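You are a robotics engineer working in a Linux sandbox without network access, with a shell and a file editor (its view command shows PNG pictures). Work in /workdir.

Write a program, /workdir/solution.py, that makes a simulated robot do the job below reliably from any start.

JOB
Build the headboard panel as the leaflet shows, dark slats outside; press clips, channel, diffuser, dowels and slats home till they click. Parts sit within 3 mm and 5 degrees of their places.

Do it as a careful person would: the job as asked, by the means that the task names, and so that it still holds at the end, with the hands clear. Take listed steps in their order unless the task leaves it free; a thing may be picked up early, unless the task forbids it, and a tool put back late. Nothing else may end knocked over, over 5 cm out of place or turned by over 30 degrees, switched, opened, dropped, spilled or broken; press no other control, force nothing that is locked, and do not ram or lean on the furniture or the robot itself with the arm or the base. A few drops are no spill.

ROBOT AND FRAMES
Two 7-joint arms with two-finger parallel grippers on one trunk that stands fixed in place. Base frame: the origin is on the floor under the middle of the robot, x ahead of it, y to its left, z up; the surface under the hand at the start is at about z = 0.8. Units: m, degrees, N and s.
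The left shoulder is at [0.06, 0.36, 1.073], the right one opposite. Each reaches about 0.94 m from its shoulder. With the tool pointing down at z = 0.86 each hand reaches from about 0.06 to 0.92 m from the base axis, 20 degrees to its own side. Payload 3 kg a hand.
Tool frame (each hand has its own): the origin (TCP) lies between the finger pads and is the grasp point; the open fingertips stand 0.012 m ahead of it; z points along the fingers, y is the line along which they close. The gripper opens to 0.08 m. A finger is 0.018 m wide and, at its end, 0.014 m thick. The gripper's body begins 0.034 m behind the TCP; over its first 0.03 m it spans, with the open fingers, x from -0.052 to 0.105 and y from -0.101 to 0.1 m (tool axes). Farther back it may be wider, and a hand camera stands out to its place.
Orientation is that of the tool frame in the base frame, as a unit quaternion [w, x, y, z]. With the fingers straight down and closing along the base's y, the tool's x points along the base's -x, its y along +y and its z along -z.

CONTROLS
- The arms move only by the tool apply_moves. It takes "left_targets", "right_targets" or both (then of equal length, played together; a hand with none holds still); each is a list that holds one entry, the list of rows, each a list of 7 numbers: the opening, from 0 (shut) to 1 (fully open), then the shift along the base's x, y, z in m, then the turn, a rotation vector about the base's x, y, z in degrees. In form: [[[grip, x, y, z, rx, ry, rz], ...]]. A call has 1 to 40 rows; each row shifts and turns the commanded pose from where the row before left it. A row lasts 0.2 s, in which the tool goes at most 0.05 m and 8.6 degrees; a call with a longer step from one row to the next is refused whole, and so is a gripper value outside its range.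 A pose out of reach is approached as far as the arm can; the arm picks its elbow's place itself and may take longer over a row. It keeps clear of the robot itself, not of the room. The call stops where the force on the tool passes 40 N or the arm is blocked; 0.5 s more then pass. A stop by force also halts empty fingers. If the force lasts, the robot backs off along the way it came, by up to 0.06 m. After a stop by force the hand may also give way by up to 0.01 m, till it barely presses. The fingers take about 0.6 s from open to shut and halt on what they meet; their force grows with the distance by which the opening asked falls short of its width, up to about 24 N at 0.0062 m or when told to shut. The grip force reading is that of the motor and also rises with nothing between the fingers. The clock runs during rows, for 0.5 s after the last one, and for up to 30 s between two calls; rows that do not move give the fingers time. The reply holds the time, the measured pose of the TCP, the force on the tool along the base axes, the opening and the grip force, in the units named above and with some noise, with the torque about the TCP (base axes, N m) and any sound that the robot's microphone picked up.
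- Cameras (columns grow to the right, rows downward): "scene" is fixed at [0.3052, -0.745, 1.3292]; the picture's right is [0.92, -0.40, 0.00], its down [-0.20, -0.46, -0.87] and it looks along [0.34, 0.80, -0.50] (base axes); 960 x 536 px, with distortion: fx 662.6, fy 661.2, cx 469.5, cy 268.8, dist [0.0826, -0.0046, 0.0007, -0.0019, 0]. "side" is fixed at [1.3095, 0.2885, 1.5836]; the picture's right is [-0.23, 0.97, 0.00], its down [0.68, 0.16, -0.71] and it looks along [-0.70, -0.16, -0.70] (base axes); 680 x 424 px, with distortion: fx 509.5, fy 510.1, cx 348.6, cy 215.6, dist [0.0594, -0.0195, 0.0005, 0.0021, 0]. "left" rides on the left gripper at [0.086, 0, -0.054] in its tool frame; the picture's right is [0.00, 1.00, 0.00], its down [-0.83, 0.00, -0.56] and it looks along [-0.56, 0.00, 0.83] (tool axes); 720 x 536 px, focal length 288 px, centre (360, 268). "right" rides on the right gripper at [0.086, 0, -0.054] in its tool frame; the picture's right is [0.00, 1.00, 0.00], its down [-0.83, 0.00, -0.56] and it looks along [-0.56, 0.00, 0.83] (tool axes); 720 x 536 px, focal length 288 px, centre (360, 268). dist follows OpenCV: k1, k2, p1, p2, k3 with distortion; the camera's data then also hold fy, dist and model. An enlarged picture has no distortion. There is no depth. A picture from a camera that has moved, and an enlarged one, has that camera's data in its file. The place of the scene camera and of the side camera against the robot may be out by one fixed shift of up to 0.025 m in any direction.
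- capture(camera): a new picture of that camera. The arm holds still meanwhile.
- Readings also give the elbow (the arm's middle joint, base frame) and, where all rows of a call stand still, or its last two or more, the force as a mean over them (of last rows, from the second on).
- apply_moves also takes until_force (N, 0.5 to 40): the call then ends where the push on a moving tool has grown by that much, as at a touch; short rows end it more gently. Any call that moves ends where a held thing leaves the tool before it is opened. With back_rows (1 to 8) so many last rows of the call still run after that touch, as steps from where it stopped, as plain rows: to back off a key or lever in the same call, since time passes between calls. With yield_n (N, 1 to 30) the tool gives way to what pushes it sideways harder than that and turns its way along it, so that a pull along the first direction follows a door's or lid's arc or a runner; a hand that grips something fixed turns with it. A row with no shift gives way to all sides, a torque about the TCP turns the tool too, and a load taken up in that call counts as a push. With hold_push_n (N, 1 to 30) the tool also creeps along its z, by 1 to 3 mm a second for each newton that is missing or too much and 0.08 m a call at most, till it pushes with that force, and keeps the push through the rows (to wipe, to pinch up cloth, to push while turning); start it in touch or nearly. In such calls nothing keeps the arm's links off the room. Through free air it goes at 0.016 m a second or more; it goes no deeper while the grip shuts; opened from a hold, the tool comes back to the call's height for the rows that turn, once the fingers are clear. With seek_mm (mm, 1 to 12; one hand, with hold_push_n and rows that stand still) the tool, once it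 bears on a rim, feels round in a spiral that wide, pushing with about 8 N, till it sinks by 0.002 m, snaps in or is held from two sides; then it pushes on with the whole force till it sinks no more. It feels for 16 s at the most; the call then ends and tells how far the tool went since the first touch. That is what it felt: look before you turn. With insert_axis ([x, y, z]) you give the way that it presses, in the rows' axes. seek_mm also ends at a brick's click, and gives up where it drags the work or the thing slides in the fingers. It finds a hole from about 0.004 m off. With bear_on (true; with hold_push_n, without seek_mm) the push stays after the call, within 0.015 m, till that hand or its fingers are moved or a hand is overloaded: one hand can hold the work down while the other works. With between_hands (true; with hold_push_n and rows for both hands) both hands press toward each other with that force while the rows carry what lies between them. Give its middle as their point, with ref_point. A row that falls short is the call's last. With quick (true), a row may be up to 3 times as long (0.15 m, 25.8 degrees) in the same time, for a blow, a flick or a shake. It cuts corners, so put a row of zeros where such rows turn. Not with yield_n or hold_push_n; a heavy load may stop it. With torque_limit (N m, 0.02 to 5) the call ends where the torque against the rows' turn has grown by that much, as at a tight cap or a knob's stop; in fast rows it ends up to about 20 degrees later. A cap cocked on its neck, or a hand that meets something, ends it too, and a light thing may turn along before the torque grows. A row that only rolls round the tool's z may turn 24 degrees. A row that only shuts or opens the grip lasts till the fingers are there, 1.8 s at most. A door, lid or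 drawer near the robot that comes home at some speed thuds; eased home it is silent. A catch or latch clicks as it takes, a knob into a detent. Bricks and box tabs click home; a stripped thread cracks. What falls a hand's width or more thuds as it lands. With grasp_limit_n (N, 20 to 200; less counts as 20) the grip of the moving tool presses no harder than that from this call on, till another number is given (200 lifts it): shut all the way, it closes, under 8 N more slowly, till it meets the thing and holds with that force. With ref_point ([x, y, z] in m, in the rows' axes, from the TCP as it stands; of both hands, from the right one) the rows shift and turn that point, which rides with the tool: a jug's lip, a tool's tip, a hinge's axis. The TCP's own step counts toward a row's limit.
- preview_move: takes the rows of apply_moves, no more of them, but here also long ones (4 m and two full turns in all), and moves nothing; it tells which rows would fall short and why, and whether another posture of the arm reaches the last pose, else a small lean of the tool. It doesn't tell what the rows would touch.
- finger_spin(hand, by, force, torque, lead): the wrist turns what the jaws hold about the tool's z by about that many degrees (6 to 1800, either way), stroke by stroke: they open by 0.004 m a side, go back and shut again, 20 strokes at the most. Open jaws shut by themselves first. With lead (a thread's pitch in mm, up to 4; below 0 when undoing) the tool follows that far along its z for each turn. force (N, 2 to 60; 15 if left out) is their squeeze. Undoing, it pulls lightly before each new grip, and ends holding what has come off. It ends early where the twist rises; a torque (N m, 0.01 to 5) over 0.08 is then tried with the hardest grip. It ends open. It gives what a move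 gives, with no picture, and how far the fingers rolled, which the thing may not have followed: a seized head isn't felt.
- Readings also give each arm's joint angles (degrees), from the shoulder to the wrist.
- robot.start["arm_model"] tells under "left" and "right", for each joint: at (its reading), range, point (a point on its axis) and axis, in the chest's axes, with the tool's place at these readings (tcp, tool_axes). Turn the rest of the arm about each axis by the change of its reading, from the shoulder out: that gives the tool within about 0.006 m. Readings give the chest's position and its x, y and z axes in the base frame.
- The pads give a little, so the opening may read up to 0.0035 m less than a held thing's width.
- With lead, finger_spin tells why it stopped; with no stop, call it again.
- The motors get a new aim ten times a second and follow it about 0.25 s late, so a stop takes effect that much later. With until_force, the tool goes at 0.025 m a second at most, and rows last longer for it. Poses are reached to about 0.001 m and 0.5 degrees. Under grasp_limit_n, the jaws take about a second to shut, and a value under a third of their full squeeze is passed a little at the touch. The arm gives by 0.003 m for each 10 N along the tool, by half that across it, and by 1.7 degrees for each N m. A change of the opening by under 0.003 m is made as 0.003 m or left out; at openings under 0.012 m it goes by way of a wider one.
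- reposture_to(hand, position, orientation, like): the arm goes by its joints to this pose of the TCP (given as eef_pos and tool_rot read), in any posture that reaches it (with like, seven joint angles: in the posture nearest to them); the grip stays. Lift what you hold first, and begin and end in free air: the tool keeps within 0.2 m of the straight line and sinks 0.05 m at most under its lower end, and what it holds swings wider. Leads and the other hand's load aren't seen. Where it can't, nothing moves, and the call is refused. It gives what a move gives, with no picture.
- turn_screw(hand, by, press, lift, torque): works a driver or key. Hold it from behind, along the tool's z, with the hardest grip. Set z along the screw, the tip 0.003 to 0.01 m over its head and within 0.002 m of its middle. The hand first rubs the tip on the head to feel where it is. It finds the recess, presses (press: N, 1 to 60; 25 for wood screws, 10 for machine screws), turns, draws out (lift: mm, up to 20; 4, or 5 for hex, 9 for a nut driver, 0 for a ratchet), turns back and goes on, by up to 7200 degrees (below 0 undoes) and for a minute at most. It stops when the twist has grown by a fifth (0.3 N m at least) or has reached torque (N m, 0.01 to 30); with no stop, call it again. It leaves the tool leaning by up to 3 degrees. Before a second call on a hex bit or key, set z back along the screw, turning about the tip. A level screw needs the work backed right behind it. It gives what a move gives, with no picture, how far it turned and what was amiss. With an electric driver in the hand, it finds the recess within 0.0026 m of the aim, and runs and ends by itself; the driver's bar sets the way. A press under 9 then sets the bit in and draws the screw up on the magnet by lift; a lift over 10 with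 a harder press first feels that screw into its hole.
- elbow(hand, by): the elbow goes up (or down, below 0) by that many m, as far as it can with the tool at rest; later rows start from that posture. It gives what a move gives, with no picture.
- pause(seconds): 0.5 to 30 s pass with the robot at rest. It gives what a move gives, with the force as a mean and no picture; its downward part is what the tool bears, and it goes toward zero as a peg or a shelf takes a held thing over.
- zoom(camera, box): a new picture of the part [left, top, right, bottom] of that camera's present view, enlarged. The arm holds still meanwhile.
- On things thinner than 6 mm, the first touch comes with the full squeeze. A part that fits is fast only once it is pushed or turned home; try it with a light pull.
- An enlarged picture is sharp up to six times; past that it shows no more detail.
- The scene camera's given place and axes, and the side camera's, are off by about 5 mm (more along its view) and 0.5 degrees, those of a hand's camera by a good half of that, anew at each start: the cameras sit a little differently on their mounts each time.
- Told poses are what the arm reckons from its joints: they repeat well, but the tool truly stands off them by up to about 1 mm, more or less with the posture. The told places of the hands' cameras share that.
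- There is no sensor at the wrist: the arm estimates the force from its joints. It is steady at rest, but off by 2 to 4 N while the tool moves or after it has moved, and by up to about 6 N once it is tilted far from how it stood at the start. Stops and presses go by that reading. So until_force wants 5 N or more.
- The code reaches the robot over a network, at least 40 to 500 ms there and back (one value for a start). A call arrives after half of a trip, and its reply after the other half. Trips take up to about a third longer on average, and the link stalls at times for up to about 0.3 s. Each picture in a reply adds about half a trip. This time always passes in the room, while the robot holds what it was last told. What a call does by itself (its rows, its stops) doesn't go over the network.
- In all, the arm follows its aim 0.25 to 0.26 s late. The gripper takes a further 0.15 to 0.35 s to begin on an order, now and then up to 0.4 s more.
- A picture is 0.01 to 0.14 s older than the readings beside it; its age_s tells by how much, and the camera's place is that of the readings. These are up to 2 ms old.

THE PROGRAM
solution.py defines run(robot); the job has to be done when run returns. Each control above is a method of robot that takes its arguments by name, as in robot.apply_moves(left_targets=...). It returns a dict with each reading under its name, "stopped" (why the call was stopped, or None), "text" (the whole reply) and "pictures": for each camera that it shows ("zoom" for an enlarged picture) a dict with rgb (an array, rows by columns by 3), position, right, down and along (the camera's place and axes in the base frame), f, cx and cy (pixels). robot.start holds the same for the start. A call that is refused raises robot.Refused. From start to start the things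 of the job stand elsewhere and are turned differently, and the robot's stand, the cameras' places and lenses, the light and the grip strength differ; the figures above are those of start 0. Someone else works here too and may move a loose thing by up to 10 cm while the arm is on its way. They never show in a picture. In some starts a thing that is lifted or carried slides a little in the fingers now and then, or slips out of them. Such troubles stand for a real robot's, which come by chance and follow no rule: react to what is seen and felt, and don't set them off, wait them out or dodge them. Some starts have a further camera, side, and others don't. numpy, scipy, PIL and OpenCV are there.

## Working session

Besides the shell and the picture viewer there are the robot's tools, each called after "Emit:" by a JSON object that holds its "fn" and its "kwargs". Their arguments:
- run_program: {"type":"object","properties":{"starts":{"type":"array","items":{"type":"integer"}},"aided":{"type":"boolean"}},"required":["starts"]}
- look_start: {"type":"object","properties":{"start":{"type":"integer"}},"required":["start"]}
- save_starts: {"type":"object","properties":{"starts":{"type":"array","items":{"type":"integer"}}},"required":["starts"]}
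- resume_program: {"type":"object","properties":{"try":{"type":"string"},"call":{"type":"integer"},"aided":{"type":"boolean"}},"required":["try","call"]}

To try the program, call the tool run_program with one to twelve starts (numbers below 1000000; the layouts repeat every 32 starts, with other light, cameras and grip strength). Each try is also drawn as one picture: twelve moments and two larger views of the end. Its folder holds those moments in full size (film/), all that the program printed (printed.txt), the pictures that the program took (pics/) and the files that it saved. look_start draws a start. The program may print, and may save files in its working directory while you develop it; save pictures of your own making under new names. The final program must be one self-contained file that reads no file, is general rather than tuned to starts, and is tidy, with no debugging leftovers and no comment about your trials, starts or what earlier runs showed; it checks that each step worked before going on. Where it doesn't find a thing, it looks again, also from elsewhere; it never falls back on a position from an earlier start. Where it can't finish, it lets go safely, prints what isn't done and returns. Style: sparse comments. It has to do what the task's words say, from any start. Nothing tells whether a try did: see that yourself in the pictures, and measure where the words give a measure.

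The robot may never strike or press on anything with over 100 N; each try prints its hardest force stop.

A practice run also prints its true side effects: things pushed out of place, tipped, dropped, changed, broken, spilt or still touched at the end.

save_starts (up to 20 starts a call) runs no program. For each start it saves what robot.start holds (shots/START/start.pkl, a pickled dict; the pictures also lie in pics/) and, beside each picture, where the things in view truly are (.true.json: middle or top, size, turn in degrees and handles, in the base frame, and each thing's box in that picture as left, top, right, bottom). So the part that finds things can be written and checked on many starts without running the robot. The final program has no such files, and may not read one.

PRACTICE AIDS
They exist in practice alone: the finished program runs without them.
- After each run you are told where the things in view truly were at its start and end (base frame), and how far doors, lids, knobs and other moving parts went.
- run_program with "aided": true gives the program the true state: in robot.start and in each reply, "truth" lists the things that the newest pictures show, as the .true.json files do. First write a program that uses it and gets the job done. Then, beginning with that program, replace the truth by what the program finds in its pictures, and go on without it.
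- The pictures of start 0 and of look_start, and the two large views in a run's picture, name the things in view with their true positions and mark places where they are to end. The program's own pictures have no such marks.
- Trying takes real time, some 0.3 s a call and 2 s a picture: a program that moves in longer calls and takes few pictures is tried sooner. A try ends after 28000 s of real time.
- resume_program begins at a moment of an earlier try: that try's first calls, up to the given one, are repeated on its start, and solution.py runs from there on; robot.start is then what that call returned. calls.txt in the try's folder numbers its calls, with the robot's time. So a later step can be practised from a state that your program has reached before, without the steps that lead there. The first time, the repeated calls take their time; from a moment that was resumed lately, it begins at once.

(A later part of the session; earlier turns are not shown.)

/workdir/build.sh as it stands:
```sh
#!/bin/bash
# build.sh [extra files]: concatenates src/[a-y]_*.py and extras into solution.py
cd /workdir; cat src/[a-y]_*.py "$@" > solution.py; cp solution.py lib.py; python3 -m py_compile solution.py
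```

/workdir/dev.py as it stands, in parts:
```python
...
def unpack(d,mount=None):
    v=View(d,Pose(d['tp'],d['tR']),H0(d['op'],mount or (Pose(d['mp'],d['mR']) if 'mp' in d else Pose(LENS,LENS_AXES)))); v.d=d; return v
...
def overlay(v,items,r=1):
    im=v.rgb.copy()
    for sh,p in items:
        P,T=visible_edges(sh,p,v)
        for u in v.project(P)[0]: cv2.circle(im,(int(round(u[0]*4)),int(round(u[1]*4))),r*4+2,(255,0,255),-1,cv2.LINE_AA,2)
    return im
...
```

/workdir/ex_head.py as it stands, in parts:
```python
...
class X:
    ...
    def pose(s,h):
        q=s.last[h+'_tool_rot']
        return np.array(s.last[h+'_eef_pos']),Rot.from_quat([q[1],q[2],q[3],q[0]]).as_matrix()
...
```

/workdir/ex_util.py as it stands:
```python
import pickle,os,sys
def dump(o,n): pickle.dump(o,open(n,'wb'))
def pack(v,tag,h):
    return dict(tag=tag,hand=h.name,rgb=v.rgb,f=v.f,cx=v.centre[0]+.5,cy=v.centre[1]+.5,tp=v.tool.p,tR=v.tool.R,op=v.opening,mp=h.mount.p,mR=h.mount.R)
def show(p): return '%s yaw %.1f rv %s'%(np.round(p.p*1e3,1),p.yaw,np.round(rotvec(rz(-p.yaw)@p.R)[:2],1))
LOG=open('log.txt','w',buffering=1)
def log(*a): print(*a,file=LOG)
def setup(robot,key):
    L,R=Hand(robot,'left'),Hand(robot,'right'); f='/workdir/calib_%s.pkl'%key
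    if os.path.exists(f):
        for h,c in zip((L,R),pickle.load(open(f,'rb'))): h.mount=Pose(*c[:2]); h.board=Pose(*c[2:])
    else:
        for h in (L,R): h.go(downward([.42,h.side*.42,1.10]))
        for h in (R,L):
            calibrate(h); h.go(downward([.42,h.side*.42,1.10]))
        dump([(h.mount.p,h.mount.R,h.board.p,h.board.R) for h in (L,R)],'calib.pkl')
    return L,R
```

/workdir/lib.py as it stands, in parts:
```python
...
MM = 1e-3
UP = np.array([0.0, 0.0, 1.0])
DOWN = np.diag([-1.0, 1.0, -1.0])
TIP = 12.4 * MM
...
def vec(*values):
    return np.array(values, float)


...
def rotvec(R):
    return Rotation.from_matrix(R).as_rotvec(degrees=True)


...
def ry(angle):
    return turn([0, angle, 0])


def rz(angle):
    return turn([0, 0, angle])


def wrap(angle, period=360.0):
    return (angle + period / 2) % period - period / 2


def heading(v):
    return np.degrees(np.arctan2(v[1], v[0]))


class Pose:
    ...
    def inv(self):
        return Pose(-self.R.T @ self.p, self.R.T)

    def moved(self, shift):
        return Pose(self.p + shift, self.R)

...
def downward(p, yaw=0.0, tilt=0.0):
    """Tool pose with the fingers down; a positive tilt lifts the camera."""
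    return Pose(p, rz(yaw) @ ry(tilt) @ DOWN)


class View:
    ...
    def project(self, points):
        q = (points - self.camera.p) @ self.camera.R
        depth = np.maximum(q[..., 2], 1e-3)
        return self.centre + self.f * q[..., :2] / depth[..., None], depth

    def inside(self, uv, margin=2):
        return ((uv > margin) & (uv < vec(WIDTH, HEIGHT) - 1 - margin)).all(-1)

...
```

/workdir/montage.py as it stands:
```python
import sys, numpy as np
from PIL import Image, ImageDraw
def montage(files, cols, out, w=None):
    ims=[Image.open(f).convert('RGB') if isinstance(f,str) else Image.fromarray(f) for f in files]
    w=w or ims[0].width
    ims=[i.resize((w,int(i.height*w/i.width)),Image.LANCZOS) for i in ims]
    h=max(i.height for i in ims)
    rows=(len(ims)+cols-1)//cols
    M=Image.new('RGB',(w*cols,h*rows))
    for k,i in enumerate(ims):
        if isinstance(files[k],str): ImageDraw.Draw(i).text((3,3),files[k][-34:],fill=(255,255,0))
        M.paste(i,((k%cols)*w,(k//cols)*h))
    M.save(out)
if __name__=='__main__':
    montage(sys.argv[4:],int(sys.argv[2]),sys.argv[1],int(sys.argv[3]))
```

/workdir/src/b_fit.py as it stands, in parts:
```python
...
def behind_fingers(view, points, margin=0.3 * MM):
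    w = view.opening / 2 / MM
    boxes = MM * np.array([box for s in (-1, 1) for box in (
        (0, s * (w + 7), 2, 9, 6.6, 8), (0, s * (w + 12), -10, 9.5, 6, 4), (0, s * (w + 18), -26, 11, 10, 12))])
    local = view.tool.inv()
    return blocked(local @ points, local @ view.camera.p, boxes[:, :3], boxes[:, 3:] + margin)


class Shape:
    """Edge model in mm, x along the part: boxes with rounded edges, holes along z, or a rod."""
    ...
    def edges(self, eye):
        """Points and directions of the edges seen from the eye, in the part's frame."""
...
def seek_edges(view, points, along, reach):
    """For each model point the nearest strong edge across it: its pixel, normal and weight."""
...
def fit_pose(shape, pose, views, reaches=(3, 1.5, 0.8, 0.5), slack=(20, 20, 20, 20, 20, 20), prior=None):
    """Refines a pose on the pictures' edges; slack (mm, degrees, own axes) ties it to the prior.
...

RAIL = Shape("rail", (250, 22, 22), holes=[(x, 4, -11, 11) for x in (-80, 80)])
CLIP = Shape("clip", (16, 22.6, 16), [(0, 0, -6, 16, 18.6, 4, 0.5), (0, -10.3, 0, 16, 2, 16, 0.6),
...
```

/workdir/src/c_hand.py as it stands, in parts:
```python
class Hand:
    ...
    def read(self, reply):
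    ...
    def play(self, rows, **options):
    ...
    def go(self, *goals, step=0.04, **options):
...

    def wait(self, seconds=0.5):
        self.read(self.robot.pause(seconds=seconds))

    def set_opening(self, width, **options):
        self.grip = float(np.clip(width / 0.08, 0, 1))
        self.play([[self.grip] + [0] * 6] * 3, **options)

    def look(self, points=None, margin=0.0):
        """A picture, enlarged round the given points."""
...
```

View /workdir/m.png

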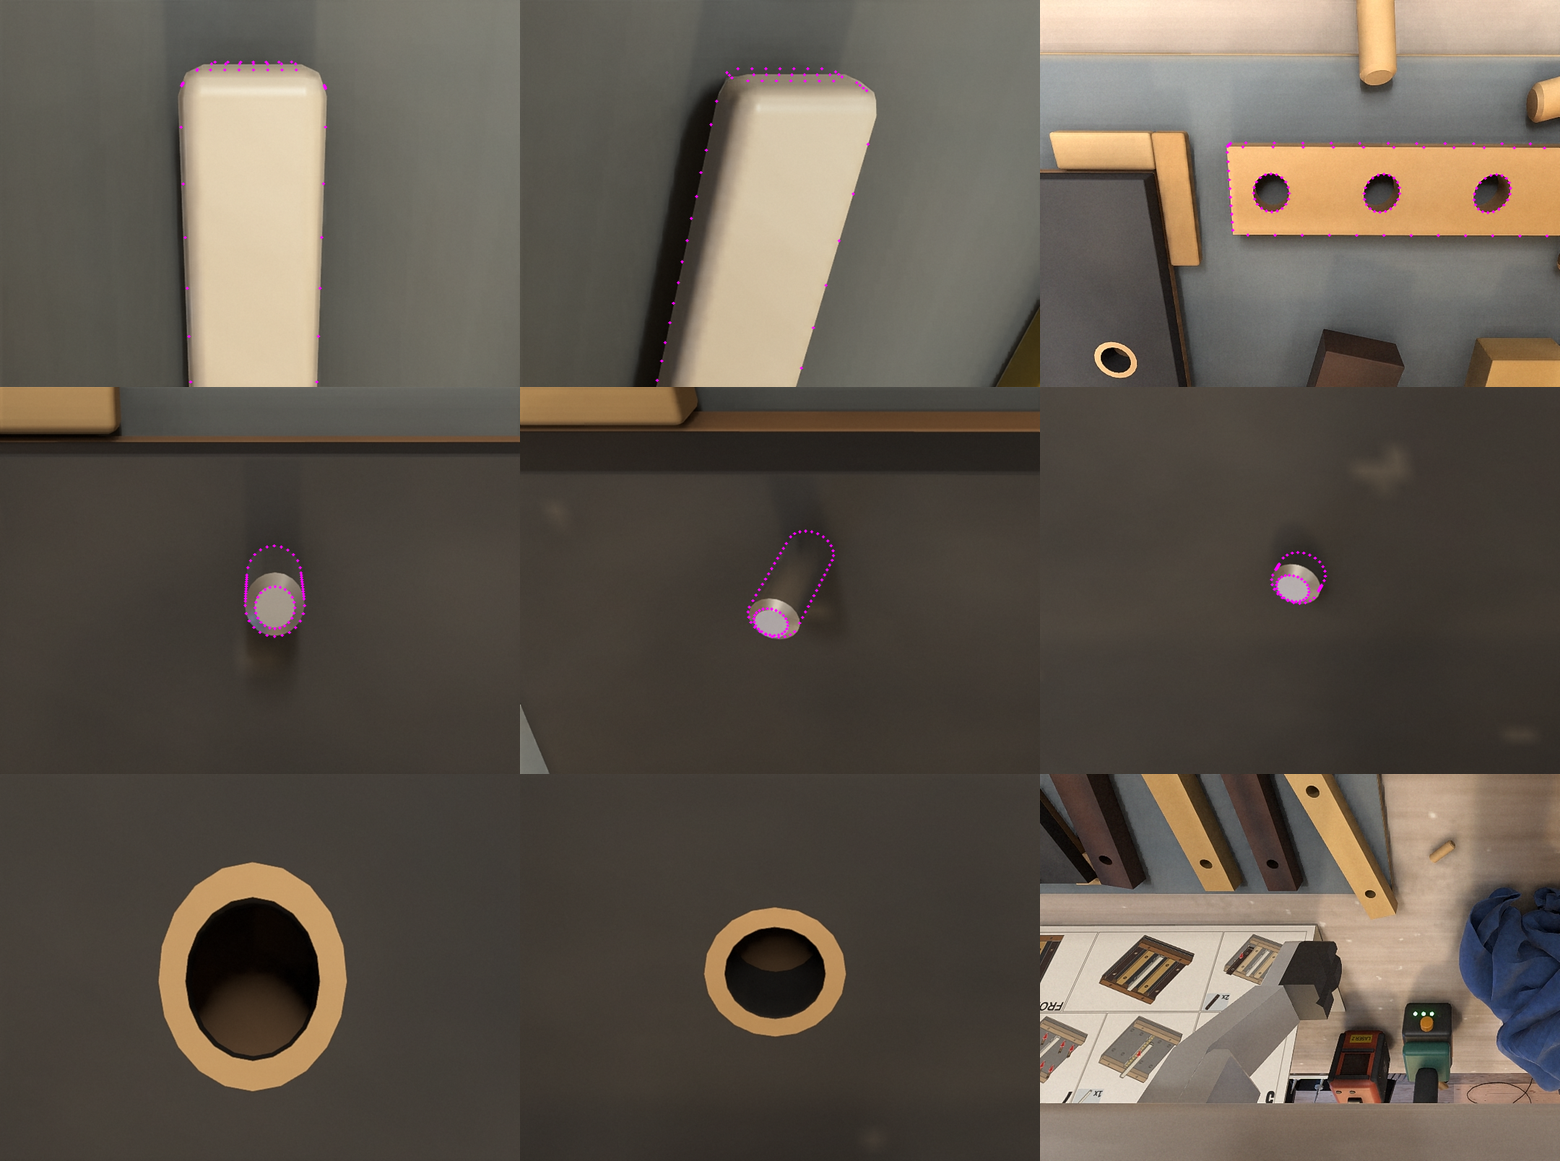

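```bash
cd /workdir; python3 - <<'E'
s=open('src/b_fit.py').read()
i=s.index('RAIL = Shape')
s=s[:i]+'''RAIL = Shape("rail", (250, 22, 22), holes=[(x, 3.7, -11, 11) for x in (-78, 78)])
CLIP = Shape("clip", (16, 22.7, 16), [(0, 0, -6.4, 16, 18.9, 3.2, 0.5), (0, -10.4, 0, 16, 1.9, 16, 0.6),
                                      (0, 10.4, 0, 16, 1.9, 16, 0.6)], holes=[(0, 3.6, -8, -4.8)])
CHANNEL = Shape("channel", (190, 18, 15), [(0, 0, -6.6, 190, 14.4, 1.8, 0.4), (0, -8.1, 0, 190, 1.8, 15, 0.5),
                                           (0, 8.1, 0, 190, 1.8, 15, 0.5)])
BAR = Shape("diode bar", (186, 12, 8), bevel=1.0)
DIFFUSER = Shape("diffuser", (190, 18, 13), [(0, 0, 1.3, 190, 18, 10.4, 3.2), (0, 0, -4, 188, 13.8, 5, 1.0)])
DOWEL = Shape("dowel", (30, 10, 10), bevel=1.25, rod=True)
PALE = Shape("pale slat", (190, 30, 18), holes=[(x, 5.7, -9, 9) for x in (-60, 60)])
DARK = Shape("dark slat", (190, 30, 18), holes=[(x, 5.7, -9, 9) for x in (-60, 60)])
RACK = Shape("rack", (265, 25.5, 10), holes=[(34 * k - 119, 5.5, -5, 5) for k in range(8)])
'''
open('src/b_fit.py','w').write(s)
s=open('src/c_hand.py').read()
s=s.replace('''    def wait(self''','''    def settle(self, goal, tolerance=0.25 * MM):
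        """Nudges the arm till its reading is at the goal."""
        for _ in range(8):
            gap, twist = goal.p - self.pose.p, rotvec(goal.R @ self.pose.R.T)
            if np.linalg.norm(gap * [1, 1, 0.5]) < tolerance and np.linalg.norm(twist) < tolerance / MM * 1.2:
                break
            if not self.play([[self.grip, *gap * 0.7, *twist * 0.6], [self.grip] + [0] * 6]):
                break

    def wait(self''')
open('src/c_hand.py','w').write(s)
E
cat >> ex_util.py <<'E'
D=[]
def snap(h,tag,pts=None,m=0.02):
    v=h.look(pts,m); D.append(pack(v,tag,h)); return v
def tell(h,tag,full=False):
    log(tag,np.round(h.pose.p*1e3,1),'aimz %.1f'%(h.aim.p[2]*1e3),'F',np.round(h.force,1),'w %.1f'%(h.width*1e3),h.stopped or '', h.text if full else [l for l in h.text.split('\n') if 'ound' in l or 'click' in l or 'eard' in l])
def locate(h,sh,guess,yaw):
    V=[]
    offs=((.02,0,.15),(-.02,.05,.12)) if sh.size[0]>.1 else ((.03,0,.09),(0,.04,.07))
    for o in offs:
        h.go(downward(guess.p+rz(yaw)@o,yaw)); h.wait(); V.append(snap(h,sh.name,guess@sh.corners,.012))
    p,q=fit_pose(sh,guess,V,reaches=(4,2,1,.5)); log('found',sh.name,show(p),'q %.2f'%q,'guess',show(guess)); return p
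def pick(h,sh,pose,bite,gap=.010):
    g=Pose(pose@vec(0,0,sh.size[2]/2+TIP-bite),pose.R@DOWN)
    h.set_opening(sh.size[1]+gap); h.go(g.moved(UP*.03)); h.go(g,step=.01,until_force=12); h.settle(g,.4*MM); tell(h,'at')
    h.set_opening(0); h.wait(); tell(h,'shut'); held=h.pose.inv()@pose
    h.go(h.aim.moved(UP*.06),step=.02); tell(h,'up'); return held
def inhand(h,sh,held):
    h.wait(); v=snap(h,'held '+sh.name,h.pose@held@sh.corners,.006)
    p,q=fit_pose(sh,v.tool@held,[v],reaches=(2,1,.5),slack=(5,2,2,1,3,1)); n=v.tool.inv()@p
    log('held',show(Pose(DOWN@held.p,DOWN@held.R)),'->',show(Pose(DOWN@n.p,DOWN@n.R)),'q %.2f'%q); return n
E
cat > ex3.py <<'E'
def run(robot):
  try:
    L,R=setup(robot,'2'); h=R; B=h.board; log('board',show(B))
    T=robot.start['truth']; log([t['name'] for t in T])
    import json,glob
    T={}
    for f in glob.glob('/workdir/shots/2/pics/*.true.json'):
        for t in json.load(open(f))['things']: T[(t['name'],tuple(t['centre']))]=t
    T=list(T.values())
    def place(sh,held,target,lead,force):
        g=target@held.inv(); h.go(g.moved(UP*.05)); h.go(g.moved(UP*(lead+.004)),step=.015)
        held=inhand(h,sh,held); g=target@held.inv(); h.settle(g.moved(UP*(lead+.003))); log('goal',np.round(g.p*1e3,1)); tell(h,'over')
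        h.go(h.aim.moved(-UP*(lead+.006)),step=.002,until_force=6); tell(h,'touch',sh is RAIL); h.wait(); tell(h,'rest')
        for f in force:
            h.play([[0]+[0]*6]*12,hold_push_n=f); tell(h,'push %d'%f,'click' in h.text)
            if 'click' in h.text: break
        snap(h,'placed',target@sh.corners)
        h.set_opening(sh.size[1]+.008); h.aim=h.pose; h.go(h.pose.moved(UP*.06),step=.02); h.wait(); v=snap(h,'after',target@sh.corners)
        p,q=fit_pose(sh,target,[v],reaches=(2,1,.5)); log('after',show(B.inv()@p),'q %.2f'%q)
    for t,x in zip([t for t in T if 'rail' in t['name']],(.108,-.108)):
        p=locate(h,RAIL,Pose(t['centre'],rz(t['yaw'])),0); held=pick(h,RAIL,p,.015)
        place(RAIL,held,B@Pose([x,0,.011],rz(90)),.016,[8])
    for t,x in zip([t for t in T if 'clip' in t['name']],(.055,-.055)):
        log(t)
        if t['tilt']>5: continue
        yaw=wrap(t['yaw']+90,180)
        p=locate(h,CLIP,Pose(t['centre'],rz(yaw)),yaw); held=pick(h,CLIP,p,.012)
        place(CLIP,held,B@Pose([x,0,.008]),.005,[8,14,20,28])
  finally: dump(D,'D.pkl')
E
./build.sh ex_util.py ex3.py
```

```text
(no output)
```

Emit:
{"fn": "run_program", "kwargs": {"starts": [2], "aided": true}}

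```text
start 2: the program ran to its end; ended at 212 s after 167 calls; force stops 0; side effects: none; picture: runs/008_start2/film.png
truly, at the start (base frame, m): oak edge rail middle [0.54, -0.345, 0.82], turned 0.0 degrees; oak edge rail middle [0.488, -0.398, 0.82], turned 8.0 degrees; yellow diode bar middle [0.575, -0.237, 0.813], turned -90.0 degrees; steel channel clip middle [0.382, -0.331, 0.814], turned 133.0 degrees; steel channel clip middle [0.425, -0.26, 0.817], turned -90.0 degrees; aluminium light channel middle [0.575, -0.185, 0.816], turned -90.0 degrees; opal diffuser middle [0.575, -0.289, 0.815], turned -90.0 degrees; slat dowel middle [0.479, 0.292, 0.814], turned 46.0 degrees; slat dowel middle [0.517, 0.336, 0.814], turned -91.0 degrees; slat dowel middle [0.459, 0.345, 0.814], turned -94.0 degrees; slat dowel middle [0.393, 0.327, 0.814], turned -85.0 degrees; slat dowel middle [0.378, 0.364, 0.805], turned -168.0 degrees; slat dowel middle [0.425, 0.229, 0.824], turned -90.0 degrees; slat dowel middle [0.455, 0.165, 0.814], turned -17.0 degrees; slat dowel middle [0.368, 0.116, 0.805], turned 1.0 degrees; pale oak slat middle [0.667, 0.396, 0.818], turned 81.0 degrees
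truly, at the end (base frame, m): oak edge rail middle [0.648, 0.001, 0.838], turned 90.0 degrees; oak edge rail middle [0.488, -0.399, 0.82], turned 8.0 degrees; yellow diode bar middle [0.575, -0.237, 0.813], turned -90.0 degrees; steel channel clip middle [0.382, -0.331, 0.814], turned 134.0 degrees; steel channel clip middle [0.486, 0.0, 0.836], turned -90.0 degrees; aluminium light channel middle [0.575, -0.185, 0.816], turned -90.0 degrees; opal diffuser middle [0.575, -0.289, 0.815], turned -90.0 degrees; slat dowel middle [0.479, 0.292, 0.814], turned 46.0 degrees; slat dowel middle [0.517, 0.336, 0.814], turned -91.0 degrees; slat dowel middle [0.459, 0.345, 0.814], turned -95.0 degrees; slat dowel middle [0.393, 0.327, 0.814], turned -85.0 degrees; slat dowel middle [0.378, 0.364, 0.805], turned -168.0 degrees; slat dowel middle [0.425, 0.229, 0.824], turned -90.0 degrees; slat dowel middle [0.455, 0.165, 0.814], turned -17.0 degrees; slat dowel middle [0.368, 0.116, 0.805], turned 1.0 degrees; pale oak slat middle [0.667, 0.396, 0.818], turned 81.0 degrees
```

```bash
cd /workdir; cut -c1-420 runs/008_start2/log.txt; python3 -c "
from dev import *
D=pickle.load(open('runs/008_start2/D.pkl','rb')); print([d['tag'] for d in D])
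montage([d['rgb'] for d in D],4,'m.png',390)"
```

```text
board [5.402e+02 6.000e-01 8.273e+02] yaw -0.0 rv [0. 0.]
['oak edge rail', 'oak edge rail', 'yellow diode bar', 'steel channel clip', 'steel channel clip', 'aluminium light channel', 'opal diffuser', 'slat dowel', 'slat dowel', 'slat dowel', 'slat dowel', 'slat dowel', 'slat dowel', 'slat dowel', 'slat dowel', 'pale oak slat']
found rail [ 540.5 -344.8  819.7] yaw 0.0 rv [-0.1  0.1] q 0.72 guess [ 540. -345.  820.] yaw 0.0 rv [0. 0.]
at [ 540.2 -344.8  828. ] aimz 828.3 F [ 1.  -2.6 -0.4] w 31.7  []
shut [ 540.2 -344.7  827.9] aimz 828.3 F [-0.1 -2.6  0.5] w 21.6  []
up [ 540.1 -344.2  888.5] aimz 888.3 F [-0.3 -0.7 -2.3] w 21.6  []
held [ 0.4 -0.1 -8.2] yaw 0.0 rv [-0.1 -0.2] -> [ 0.2  0.  -7.8] yaw 0.0 rv [-0.3  0.1] q 0.73
goal [6.482e+02 4.000e-01 8.461e+02]
over [648.7   1.1 865.7] aimz 865.3 F [ 0.5  0.  -1.4] w 21.6  []
touch [6.482e+02 7.000e-01 8.458e+02] aimz 843.3 F [2.  1.9 6.4] w 21.6  clock: 109.7
left_eef_pos: [0.42, 0.4198, 1.1011]
left_tool_rot: [-0.001, -0.001, 1.0, 0.0]
left_wrist_force: [1.0, -1.5, 1.7]
left_wrist_torque: [0.2, 0.06, 0.01]
left_gripper_width: 0.0798
left_grasp_force: 0.2
left_joint angles: [-3.3, -34.2, -5.4, 146.8, -3.3, 67.4, -6.4]
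left_elbow: [-0.05, 0.361, 1.3811]
right_eef_pos: [0.6482, 0.0007, 0.8458]
right_tool_rot: [0.003, -0.707, 0.707, 0.003]
right_wrist_force: [2.0, 1.9, 6.4]
right_wrist_torque: [-0.3, 0.17, 0.1]
right_gripper_width: 0.0216
right_grasp_force: 27.9
right_joint angles: [22.0, 41.0, 11.0, 93.5, -9.4, 46.1, -53.1]
right_elbow: [0.303, -0.245, 1.258]
right joints allow a turn about the tool's z of: [200.0, -180.0]
chest position: [-0.0, -0.0001, 1.0731]
chest axes: [[1.0, 0.0, 0.0001], [0.0, 1.0, 0.0], [-0.0001, 0.0, 1.0]]
rest [6.479e+02 5.000e-01 8.457e+02] aimz 843.3 F [0.2 1.  7.1] w 21.6  []
push 8 [6.477e+02 5.000e-01 8.457e+02] aimz 843.3 F [ 0.7 -0.2  8.2] w 21.6  []
after [107.7   0.4  11.2] yaw 90.0 rv [ 0.1 -0.1] q 0.78
found rail [ 488.8 -397.9  820. ] yaw 8.1 rv [-0.8  0. ] q 0.73 guess [ 488. -398.  820.] yaw 8.0 rv [0. 0.]
at [ 488.9 -397.5  828.3] aimz 828.1 F [0.8 0.2 0.8] w 32.7  []
shut [ 488.4 -398.3  828.2] aimz 828.1 F [0.6 0.8 0.4] w 21.6  []
up [ 488.3 -398.1  888.6] aimz 888.6 F [-0.3 -1.  -1.1] w 0.0 stopped in row 3 (right hand): the held thing left the tool; the commanded pose is now the measured one []
held [ 0.4  0.4 -8.2] yaw -0.1 rv [-0.2  0.2] -> [-1.2  0.1 -6.6] yaw 0.1 rv [0.2 1.6] q 0.37
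goal [432.2   1.5 844.9]
over [432.3   1.6 863.7] aimz 864.5 F [ 0.2  0.  -1.4] w 0.0  []
touch [433.1   1.5 842.7] aimz 842.5 F [0.1 0.  0.2] w 0.0  clock: 148.8
left_eef_pos: [0.4203, 0.4195, 1.1009]
left_tool_rot: [-0.001, -0.001, 1.0, 0.0]
left_wrist_force: [1.2, -1.3, 0.9]
left_wrist_torque: [0.4, -0.01, -0.03]
left_gripper_width: 0.0798
left_grasp_force: 0.1
left_joint angles: [-3.3, -34.2, -5.4, 146.8, -3.2, 67.4, -6.4]
left_elbow: [-0.0499, 0.361, 1.381]
right_eef_pos: [0.4331, 0.0015, 0.8427]
right_tool_rot: [0.009, -0.706, 0.708, 0.008]
right_wrist_force: [0.1, 0.0, 0.2]
right_wrist_torque: [0.02, -0.01, 0.16]
right_gripper_width: 0.0
right_grasp_force: 21.8
right_joint angles: [27.0, 18.5, 16.0, 134.2, -8.9, 27.2, -39.8]
right_elbow: [0.2061, -0.2599, 1.3468]
right joints allow a turn about the tool's z of: [210.0, -200.0]
chest position: [0.0001, -0.0001, 1.0731]
chest axes: [[1.0, 0.0, 0.0], [0.0, 1.0, 0.0], [0.0, 0.0, 1.0]]
rest [433.    1.4 842.7] aimz 842.5 F [0.1 0.  0.2] w 0.0  []
push 8 [432.9   1.2 839.4] aimz 842.5 F [-1.7 -2.5  7.7] w 0.0  []
after [-108.     1.7    2.5] yaw 89.6 rv [ 2.7 -4.3] q 0.45
{'name': 'steel channel clip', 'centre': [0.382, -0.331, 0.814], 'size': [0.023, 0.016, 0.016], 'yaw': 133.0, 'tilt': 30, 'foot_top_z': [0.8, 0.828]}
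{'name': 'steel channel clip', 'centre': [0.425, -0.26, 0.817], 'size': [0.023, 0.016, 0.016], 'yaw': -90.0, 'tilt': 0, 'foot_top_z': [0.809, 0.825]}
found clip [ 425.6 -259.9  816.8] yaw 0.0 rv [ 0.  -0.6] q 0.77 guess [ 425. -260.  817.] yaw 0.0 rv [0. 0.]
at [ 425.4 -259.6  825. ] aimz 825.9 F [-0.4  0.9 -0.2] w 32.9  []
shut [ 425.5 -259.7  825. ] aimz 825.9 F [-0.4  0.9 -0.2] w 22.1  []
up [ 425.3 -259.5  885.6] aimz 885.9 F [ 0.3  0.7 -1.8] w 22.1  []
held [ 0.1 -0.2 -8.2] yaw 0.4 rv [ 0.1 -0.2] -> [ 1.5  0.  -8.8] yaw -0.1 rv [ 0.4 -1.7] q 0.82
goal [4.839e+02 6.000e-01 8.441e+02]
over [483.4   1.  852.2] aimz 852.6 F [-0.1 -0.8 -0.1] w 22.1  []
touch [483.4   0.9 846.8] aimz 846.8 F [-0.1 -0.9  1.4] w 22.1 stopped in row 6 (right hand): the force on the tool changed by as much as was asked; the commanded pose now lies on the row's line, as far along as the tool got []
rest [483.5   0.9 846.8] aimz 846.8 F [ 0.1 -0.9  1.1] w 22.1  []
push 8 [483.6   1.  846.7] aimz 846.8 F [-1.9 -2.6  7.9] w 22.1  []
push 14 [483.8   1.2 846.7] aimz 846.8 F [-2.5 -2.5 13.7] w 22.1  []
push 20 [483.9   1.3 846.7] aimz 846.8 F [-2.8 -5.3 20.2] w 22.1  []
push 28 [484.2   1.5 846.7] aimz 846.8 F [-5.8 -8.  29.3] w 22.1  []
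after [-54.4   0.5   9.1] yaw 0.1 rv [ 0.1 -1.9] q 0.83
['rail', 'rail', 'held rail', 'placed', 'after', 'rail', 'rail', 'held rail', 'placed', 'after', 'clip', 'clip', 'held clip', 'placed', 'after']
```

View /workdir/m.png

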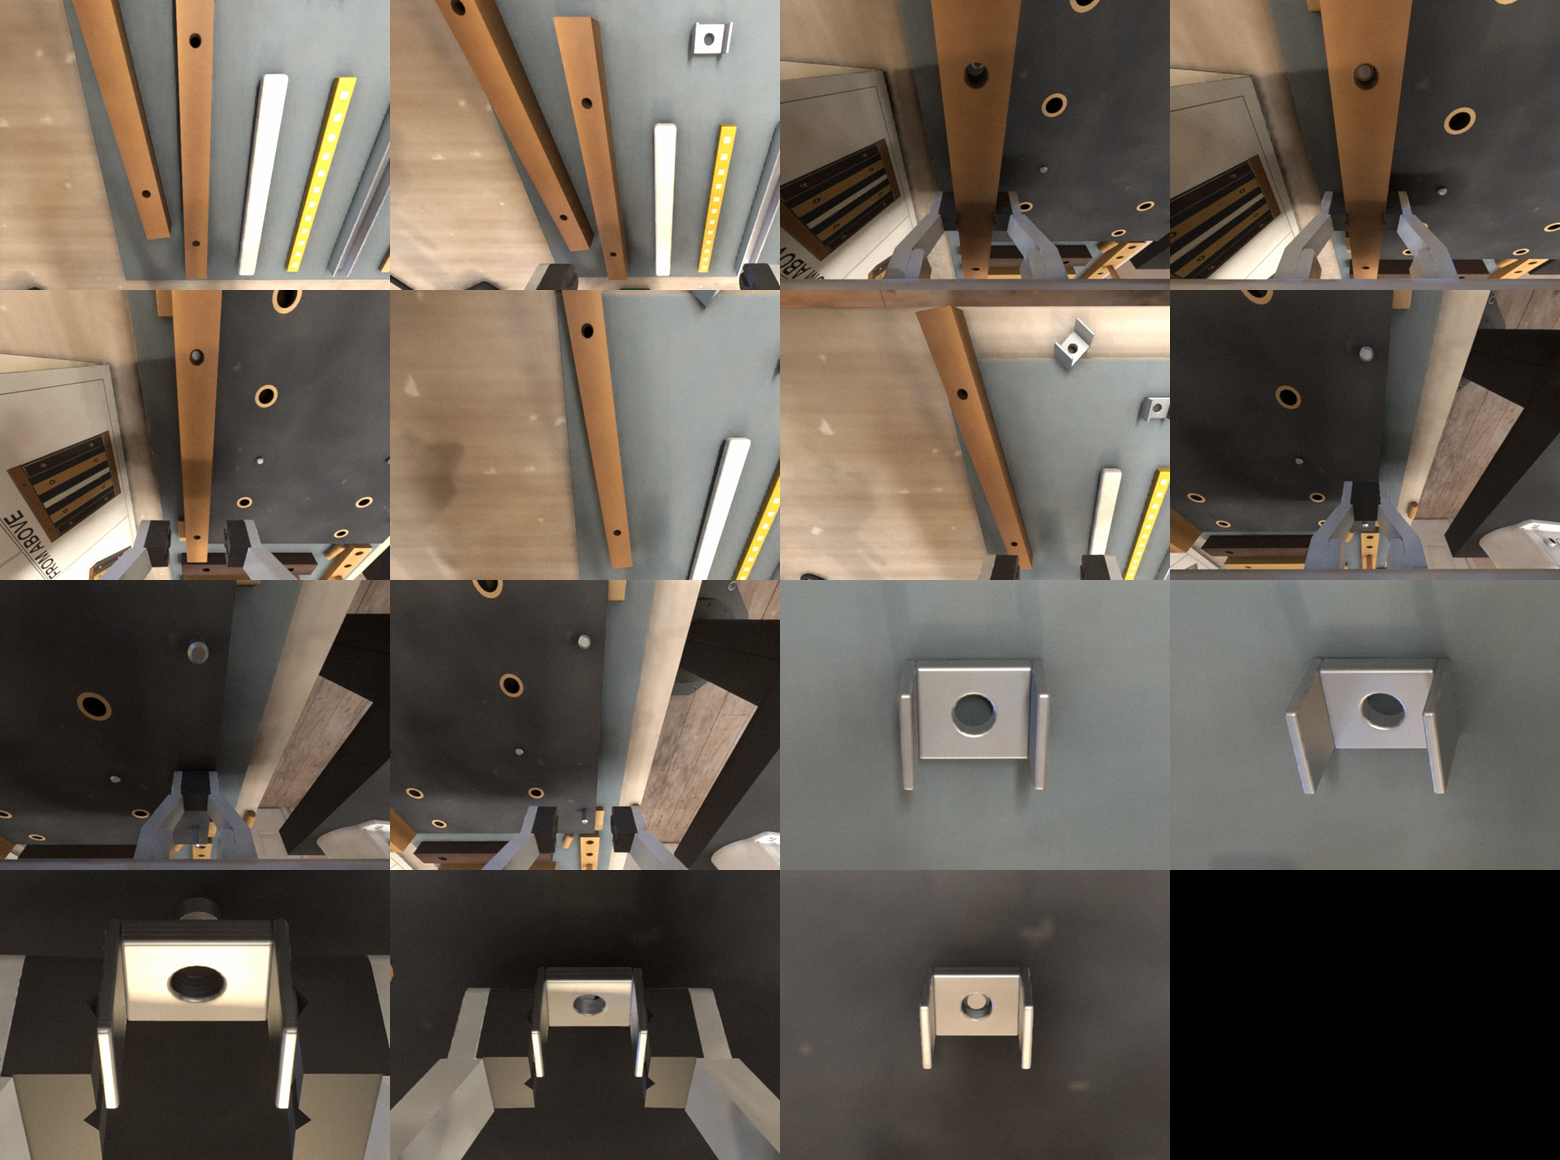

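```bash
cd /workdir
cat > dims2.py <<'E'
from dev import *
def fitdims(V,make,d,poses,slack,reg=.1,verbose=True):
    """V: list of view lists (one per pose); shared dims"""
    d=np.array(d,float); priors=list(poses); poses=list(poses)
    for it in range(6):
        sh=make(*d); obs=[]; Q=[]
        for i,vs in enumerate(V):
            poses[i],q=fit_pose(sh,poses[i],vs,reaches=(2,1,.5) if it<1 else (.6,.4),slack=slack[i],prior=priors[i]); pose=poses[i]; Q.append(q)
            for v in vs:
                eye=pose.inv()@v.camera.p; P,T=sh.edges(eye); dP=[]
                for k in range(len(d)):
                    for e in(1e-3,-1e-3):
                        P2=make(*(d+np.eye(len(d))[k]*e)).edges(eye)[0]
                        if len(P2)==len(P): dP.append((P2-P)/e); break
                    else: dP.append(P*0)
                m=v.inside(v.project(pose@P)[0],8)&~behind_fingers(v,pose@P)
                obs.append((i,v,P[m],np.array(dP)[:,m],*seek_edges(v,pose@P[m],T[m]@pose.R.T,(.8 if it<2 else .5)*MM)))
        n=3*len(V)
        def res(x):
            r=[]
            for i,v,P,dP,t,nn,w in obs:
                q=Pose(poses[i].p+x[3*i:3*i+3]*MM,poses[i].R)@(P+np.tensordot(x[n:],dP,1)); uv,z=v.project(q)
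                r.append(((uv-t)*nn).sum(1)*z/v.f/MM*w)
            for i in range(len(V)): r.append((x[3*i:3*i+3]+(poses[i].p-priors[i].p)/MM)/np.array(slack[i][:3])*.2)
            return np.concatenate(r+[x[n:]*reg])
        x=least_squares(res,np.zeros(n+len(d)),loss='cauchy',f_scale=.12).x; d=d+x[n:]
        poses=[p.moved(x[3*i:3*i+3]*MM) for i,p in enumerate(poses)]
    if verbose: print(d,[show(p) for p in poses],np.array(Q))
    return d,poses
E
cat > t.py <<'E'
from dims2 import *
D=pickle.load(open('runs/008_start2/D.pkl','rb')); V=[unpack(d) for d in D]
D7=pickle.load(open('runs/007_start0/D.pkl','rb')); V7=[unpack(d) for d in D7 if d['tag']=='clip']
mk=lambda L,W,H,t,b,r,c:Shape('',(L,W,H),[(0,0,-H/2+b/2,L,W-2*t,b,c),(0,-(W-t)/2,0,L,t,H,c),(0,(W-t)/2,0,L,t,H,c)],holes=[(0,r,-H/2,b-H/2)])
held=Pose(DOWN@vec(.1,0,-8.2)*MM,DOWN)
d,P=fitdims([V[10:12],V[12:13],V7],mk,(16,22.8,16,2,3.2,3.6,.55),[Pose([.4256,-.2599,.8168]),V[12].tool@held,Pose([.568,-.179,.817],rz(36))],[(5,5,5,.1,.1,3),(.02,1,.02,.3,.3,.5),(5,5,5,.1,.1,3)])
sh=mk(*d); print(show(V[12].tool.inv()@P[1]))
p,q=fit_pose(sh,P[1],V[12:13],reaches=(2,1,.5),slack=(5,2,2,1,3,1)); n=V[12].tool.inv()@p; print(show(Pose(DOWN@n.p,DOWN@n.R)),q)
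montage([overlay(V[10],[(sh,P[0])]),overlay(V[12],[(sh,P[1])])],2,'m.png',720)
E
python3 t.py
```

```text
[15.74 22.6  15.65  1.84  3.62  3.51  0.13] ['[ 425.4 -259.9  817. ] yaw -0.0 rv [-0.  0.]', '[484.1   0.2 843.8] yaw -0.4 rv [-0.1 -0. ]', '[ 568.5 -179.7  817.3] yaw 35.9 rv [-0. -0.]'] [0.83 0.91 0.76]
[-0.1  0.   8.2] yaw 180.0 rv [-179.9    0. ]
[ 0.1  0.  -8.3] yaw 0.1 rv [ 0.2 -0.6] 0.9025866492658144
```

View /workdir/m.png

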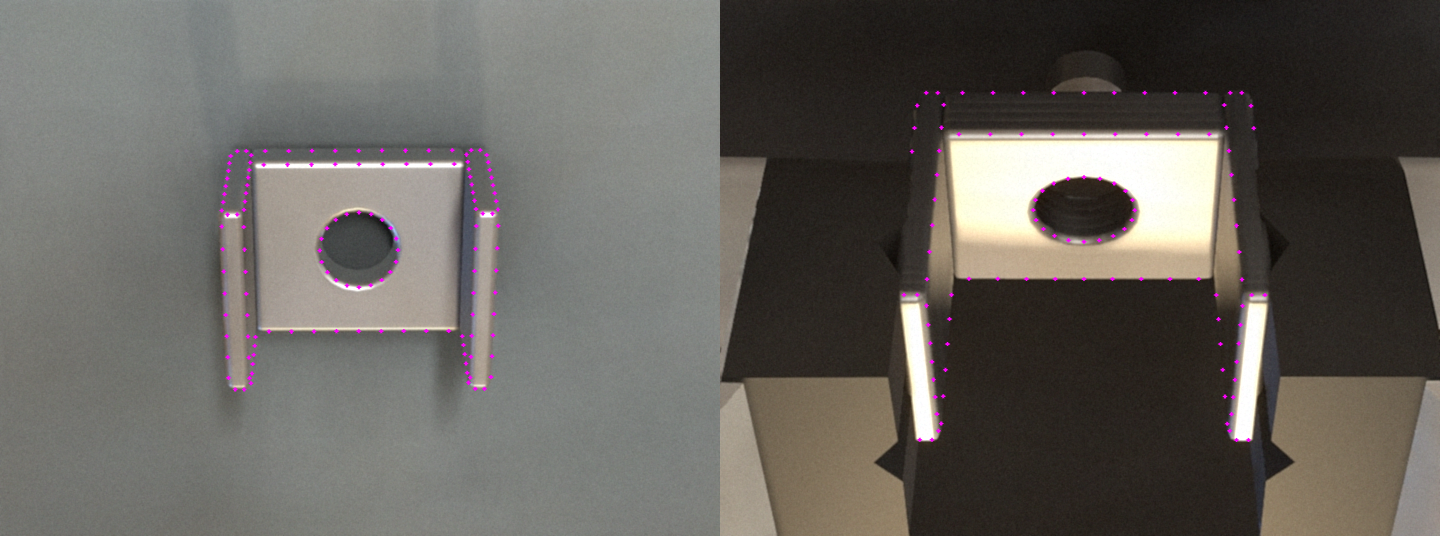

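```bash
cd /workdir; cp runs/008_start2/calib.pkl calib_2.pkl; python3 - <<'E'
s=open('src/b_fit.py').read()
i=s.index('CLIP = Shape'); j=s.index('CHANNEL = ')
s=s[:i]+'''CLIP = Shape("clip", (15.8, 22.6, 15.8), [(0, 0, -6.05, 15.75, 18.9, 3.6, 0.15), (0, -10.38, 0, 15.75, 1.85, 15.7, 0.15),
                                          (0, 10.38, 0, 15.75, 1.85, 15.7, 0.15)], holes=[(0, 3.5, -7.85, -4.25)])
'''+s[j:]
open('src/b_fit.py','w').write(s)
s=open('ex_util.py').read()
s=s.replace("h.text if full else [l for l in h.text.split('\\n') if 'ound' in l or 'click' in l or 'eard' in l])","[l for l in h.text.split('\\n') if not l.startswith(('left','right','chest','clock','stopped'))])").replace("h.stopped or ''","(h.stopped or '')[:90]")
s+='''
def truths(s):
    import json,glob
    T={}
    for f in glob.glob('/workdir/shots/%d/pics/*.true.json'%s):
        for t in json.load(open(f))['things']: T[(t['name'],tuple(t['centre']))]=t
    return list(T.values())
np.set_printoptions(suppress=True,precision=2)
def place(h,sh,held,target,lead,force,**kw):
    B=h.board
    g=target@held.inv(); h.go(g.moved(UP*.04)); h.go(g.moved(UP*(lead+.004)),step=.015); tell(h,'carried')
    if h.width<.003: return False
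    held=inhand(h,sh,held); g=target@held.inv(); h.settle(g.moved(UP*(lead+.003))); log('goal',np.round(g.p*1e3,1)); tell(h,'over')
    h.go(h.aim.moved(-UP*(lead+.006)),step=.002,until_force=6); tell(h,'touch'); h.wait(); tell(h,'rest')
    for f in force:
        h.play([[0]+[0]*6]*12,hold_push_n=f,**kw); tell(h,'push %d'%f)
        if 'click' in h.text: break
    snap(h,'placed',target@sh.corners)
    h.set_opening(h.width+.008); tell(h,'open'); h.go(h.pose.moved(UP*.06),step=.02); h.wait(); v=snap(h,'after',target@sh.corners)
    p,q=fit_pose(sh,target,[v],reaches=(2,1,.5)); log('after',show(B.inv()@p),'q %.2f'%q); return True
def bring(h,sh,guess,bite,target,lead,force,**kw):
    for _ in range(3):
        p=locate(h,sh,guess,guess.yaw); held=pick(h,sh,p,bite)
        if h.width>.003 and place(h,sh,held,target,lead,force,**kw): return
        log('LOST'); h.set_opening(.08); guess=p
'''
open('ex_util.py','w').write(s)
E
cat > ex3.py <<'E'
def run(robot):
  try:
    L,R=setup(robot,'2'); h=R; B=h.board; T=truths(2); L.go(downward([.42,.42,1.1]))
    def named(n): return [t for t in T if n in t['name']]
    for t,x in zip(named('rail'),(.108,-.108)):
        bring(h,RAIL,Pose(t['centre'],rz(t['yaw'])),.015,B@Pose([x,0,.011],rz(90)),.016,[])
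    t=named('clip')[1]
    bring(h,CLIP,Pose(t['centre']),.012,B@Pose([.055,0,.008]),.005,[8,12,16,20,25,30,36])
    t=named('clip')[0]; V=[]; c=vec(*t['centre'])
    for o in ((.03,0,.09),(0,.04,.07),(0.02,-.04,.07)):
        h.go(downward(c+o)); h.wait(); V.append(snap(h,'clip',c,.025))
    best=max((fit_pose(CLIP,Pose(c,ry(-30)@rz(y)),V,reaches=(4,2,1,.5),slack=(9,9,9,50,50,50)) for y in range(0,180,20)),key=lambda r:r[1]); p=best[0]; log('tilted',show(p),best[1])
    yaw=wrap(heading(p.R[:,1])-90,180); g=downward(p.p+UP*.005,yaw)
    h.set_opening(.04); h.go(g.moved(UP*.04)); h.go(g,step=.01,until_force=10); tell(h,'at'); h.set_opening(0); h.wait(); tell(h,'shut'); held=h.pose.inv()@p
    h.go(h.aim.moved(UP*.02),step=.01); snap(h,'held tilted',h.pose.p,.03)
    g=downward([.43,-.2,g.p[2]+.006],0); h.go(g.moved(UP*.02)); h.go(g.moved(-UP*.01),step=.002,until_force=6); tell(h,'down'); h.set_opening(.04); h.go(h.aim.moved(UP*.05))
    bring(h,CLIP,Pose([.43,-.2,.817]),.012,B@Pose([-.055,0,.008]),.005,[8,12,16,20,25,30,36])
    bring(h,CHANNEL,Pose(named('light')[0]['centre']),.011,B@Pose([0,0,.004+.0075]),.013,[8,12,16,20,25,30,36])
    bring(h,BAR,Pose(named('diode')[0]['centre']),.005,B@Pose([0,0,.018]),.005,[])
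    bring(h,DIFFUSER,Pose(named('diffuser')[0]['centre']),.008,B@Pose([0,0,.019+.0104-.0065]),.005,[8,12,16,20,25,30,36])
  finally: dump(D,'D.pkl')
E
./build.sh ex_util.py ex3.py
```

```text
(no output)
```

Emit:
{"fn": "run_program", "kwargs": {"starts": [2], "aided": true}}

```text
start 2: the program crashed; ended at 129 s after 99 calls; force stops 0; side effects: hb base is still touched; hb clip2 is still touched; picture: runs/009_start2/film.png
truly, at the start (base frame, m): oak edge rail middle [0.54, -0.345, 0.82], turned 0.0 degrees; oak edge rail middle [0.488, -0.398, 0.82], turned 8.0 degrees; yellow diode bar middle [0.575, -0.237, 0.813], turned -90.0 degrees; steel channel clip middle [0.382, -0.331, 0.814], turned 133.0 degrees; steel channel clip middle [0.425, -0.26, 0.817], turned -90.0 degrees; aluminium light channel middle [0.575, -0.185, 0.816], turned -90.0 degrees; opal diffuser middle [0.575, -0.289, 0.815], turned -90.0 degrees; slat dowel middle [0.479, 0.292, 0.814], turned 46.0 degrees; slat dowel middle [0.517, 0.336, 0.814], turned -91.0 degrees; slat dowel middle [0.459, 0.345, 0.814], turned -94.0 degrees; slat dowel middle [0.393, 0.327, 0.814], turned -85.0 degrees; slat dowel middle [0.378, 0.364, 0.805], turned -168.0 degrees; slat dowel middle [0.425, 0.229, 0.824], turned -90.0 degrees; slat dowel middle [0.455, 0.165, 0.814], turned -17.0 degrees; slat dowel middle [0.368, 0.116, 0.805], turned 1.0 degrees; pale oak slat middle [0.667, 0.396, 0.818], turned 81.0 degrees
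truly, at the end (base frame, m): oak edge rail middle [0.649, 0.03, 0.854], turned 90.0 degrees; oak edge rail middle [0.432, 0.001, 0.838], turned 90.0 degrees; yellow diode bar middle [0.575, -0.237, 0.813], turned -90.0 degrees; steel channel clip middle [0.382, -0.331, 0.814], turned 134.0 degrees; steel channel clip middle [0.596, 0.001, 0.835], turned -90.0 degrees; aluminium light channel middle [0.575, -0.185, 0.816], turned -90.0 degrees; opal diffuser middle [0.575, -0.289, 0.815], turned -90.0 degrees; slat dowel middle [0.479, 0.292, 0.814], turned 46.0 degrees; slat dowel middle [0.517, 0.336, 0.814], turned -91.0 degrees; slat dowel middle [0.459, 0.345, 0.814], turned -94.0 degrees; slat dowel middle [0.393, 0.327, 0.814], turned -85.0 degrees; slat dowel middle [0.378, 0.364, 0.805], turned -168.0 degrees; slat dowel middle [0.425, 0.229, 0.824], turned -90.0 degrees; slat dowel middle [0.455, 0.165, 0.814], turned -17.0 degrees; slat dowel middle [0.368, 0.116, 0.805], turned 1.0 degrees; pale oak slat middle [0.667, 0.396, 0.818], turned 81.0 degrees
Traceback (most recent call last):
  File "solution.py", line 623, in run
    bring(h,CLIP,Pose(t['centre']),.012,B@Pose([.055,0,.008]),.005,[8,12,16,20,25,30,36])
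    ~~~~~^^^^^^^^^^^^^^^^^^^^^^^^^^^^^^^^^^^^^^^^^^^^^^^^^^^^^^^^^^^^^^^^^^^^^^^^^^^^^^^^
  File "solution.py", line 614, in bring
    if h.width>.003 and place(h,sh,held,target,lead,force,**kw): return
                        ~~~~~^^^^^^^^^^^^^^^^^^^^^^^^^^^^^^^^^^
  File "solution.py", line 606, in place
    h.play([[0]+[0]*6]*12,hold_push_n=f,**kw); tell(h,'push %d'%f)
    ~~~~~~^^^^^^^^^^^^^^^^^^^^^^^^^^^^^^^^^^^
  File "solution.py", line 351, in play
    self.read(self.robot.apply_moves(**{self.name + "_targets": [part]}, **options))
              ~~~~~~~~~~~~~~~~~~~~~~^^^^^^^^^^^^^^^^^^^^^^^^^^^^^^^^^^^^^^^^^^^^^^^
Refused: 36 is not a number from 1 to 30
```

```bash
cd /workdir; r=$(ls -d runs/* | tail -1); grep -v "^at\|^shut\|^rest\|^up.*\[\]$" $r/log.txt | sed 's/guess.*//; s/stopped in row/stop/; s/(right hand): the force on the tool changed by as much as was asked/UF/' | cut -c1-220; python3 -c "
from dev import *
D=pickle.load(open('$r/D.pkl','rb')); D=[d for d in D if d['tag'].startswith(('held','after'))][-12:]; print([d['tag'] for d in D])
montage([d['rgb'] for d in D],4,'m.png',390)"
```

```text
found rail [ 540.5 -344.9  819.9] yaw -0.0 rv [-0.4  0.1] q 0.69 
carried [649.2   0.6 867.2] aimz 866.9 F [ 0.3  0.3 -0.1] w 21.6  []
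held [-0.2  0.1 -8.6] yaw -0.2 rv [0.1 0.1] -> [-0.2 -0.  -8.2] yaw 0.5 rv [0.  0.3] q 0.57
goal [648.1   0.8 846.5]
over [648.2   0.3 865.8] aimz 865.2 F [-0.2  2.1  0.2] w 21.6  []
touch [648.4   0.4 862.4] aimz 862.4 F [-0.8  1.4  1.9] w 21.6 stop 5 UF; the  []
open [648.5   0.3 862.4] aimz 862.4 F [-0.8  1.4  1.1] w 29.7  []
after [107.7  -3.4  21.5] yaw 90.2 rv [0.3 5.1] q 0.42
found rail [ 488.6 -397.7  820.5] yaw 8.1 rv [-0.8  0.1] q 0.75 
carried [431.2   0.9 866.7] aimz 866.5 F [ 0.5 -0.7 -0.4] w 21.6  []
held [ 0.3 -0.3 -8.2] yaw 0.2 rv [0.  0.1] -> [-0.1 -0.  -8.7] yaw 0.1 rv [0.1 0.1] q 0.72
goal [432.1   0.7 847. ]
over [432.1   0.7 865.4] aimz 865.8 F [-0.1  0.8 -1.1] w 21.6  []
touch [431.7   1.2 846.7] aimz 846.7 F [-0.5  0.8  0.7] w 21.6 stop 12 UF; the []
open [431.7   1.1 846.7] aimz 846.7 F [-0.2  0.8  0.5] w 29.7  []
after [-108.2    0.2   12. ] yaw 90.1 rv [-0.7  0.5] q 0.76
found clip [ 425.8 -259.8  816.3] yaw -0.1 rv [ 0.  -0.3] q 0.83 
carried [594.9   0.3 852.7] aimz 852.8 F [ 0.4 -0.4  0.4] w 22.3  []
held [ 0.3 -0.2 -8.5] yaw 0.1 rv [ 0.3 -0.1] -> [ 0.2  0.  -8. ] yaw 0.1 rv [ 0.1 -1.1] q 0.92
goal [595.1   0.6 843.3]
over [595.3   0.5 851.4] aimz 851.0 F [-0.9 -0.6 -1. ] w 22.3  []
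touch [595.3   0.6 844. ] aimz 844.0 F [ 1.8  0.3 -1.2] w 22.3 stop 6 UF; the  []
push 8 [595.8   0.9 843.9] aimz 844.0 F [-0.6 -3.1  8.3] w 22.3  []
push 12 [595.9   0.9 843.7] aimz 844.0 F [-0.9 -2.6 13.5] w 22.3  []
push 16 [595.6   0.7 842.8] aimz 844.0 F [-3.8 -5.1 16.5] w 22.3  ['heard: snap']
push 20 [595.7   0.9 842.8] aimz 844.0 F [-2.4 -3.2 17.5] w 22.3  []
push 25 [595.9   1.1 842.5] aimz 844.0 F [-5.4 -5.4 25.4] w 22.3  []
push 30 [596.6   1.1 839.2] aimz 844.0 F [-5.9 -7.6 29.1] w 22.3  []
['held rail', 'after', 'held rail', 'after', 'held clip']
```

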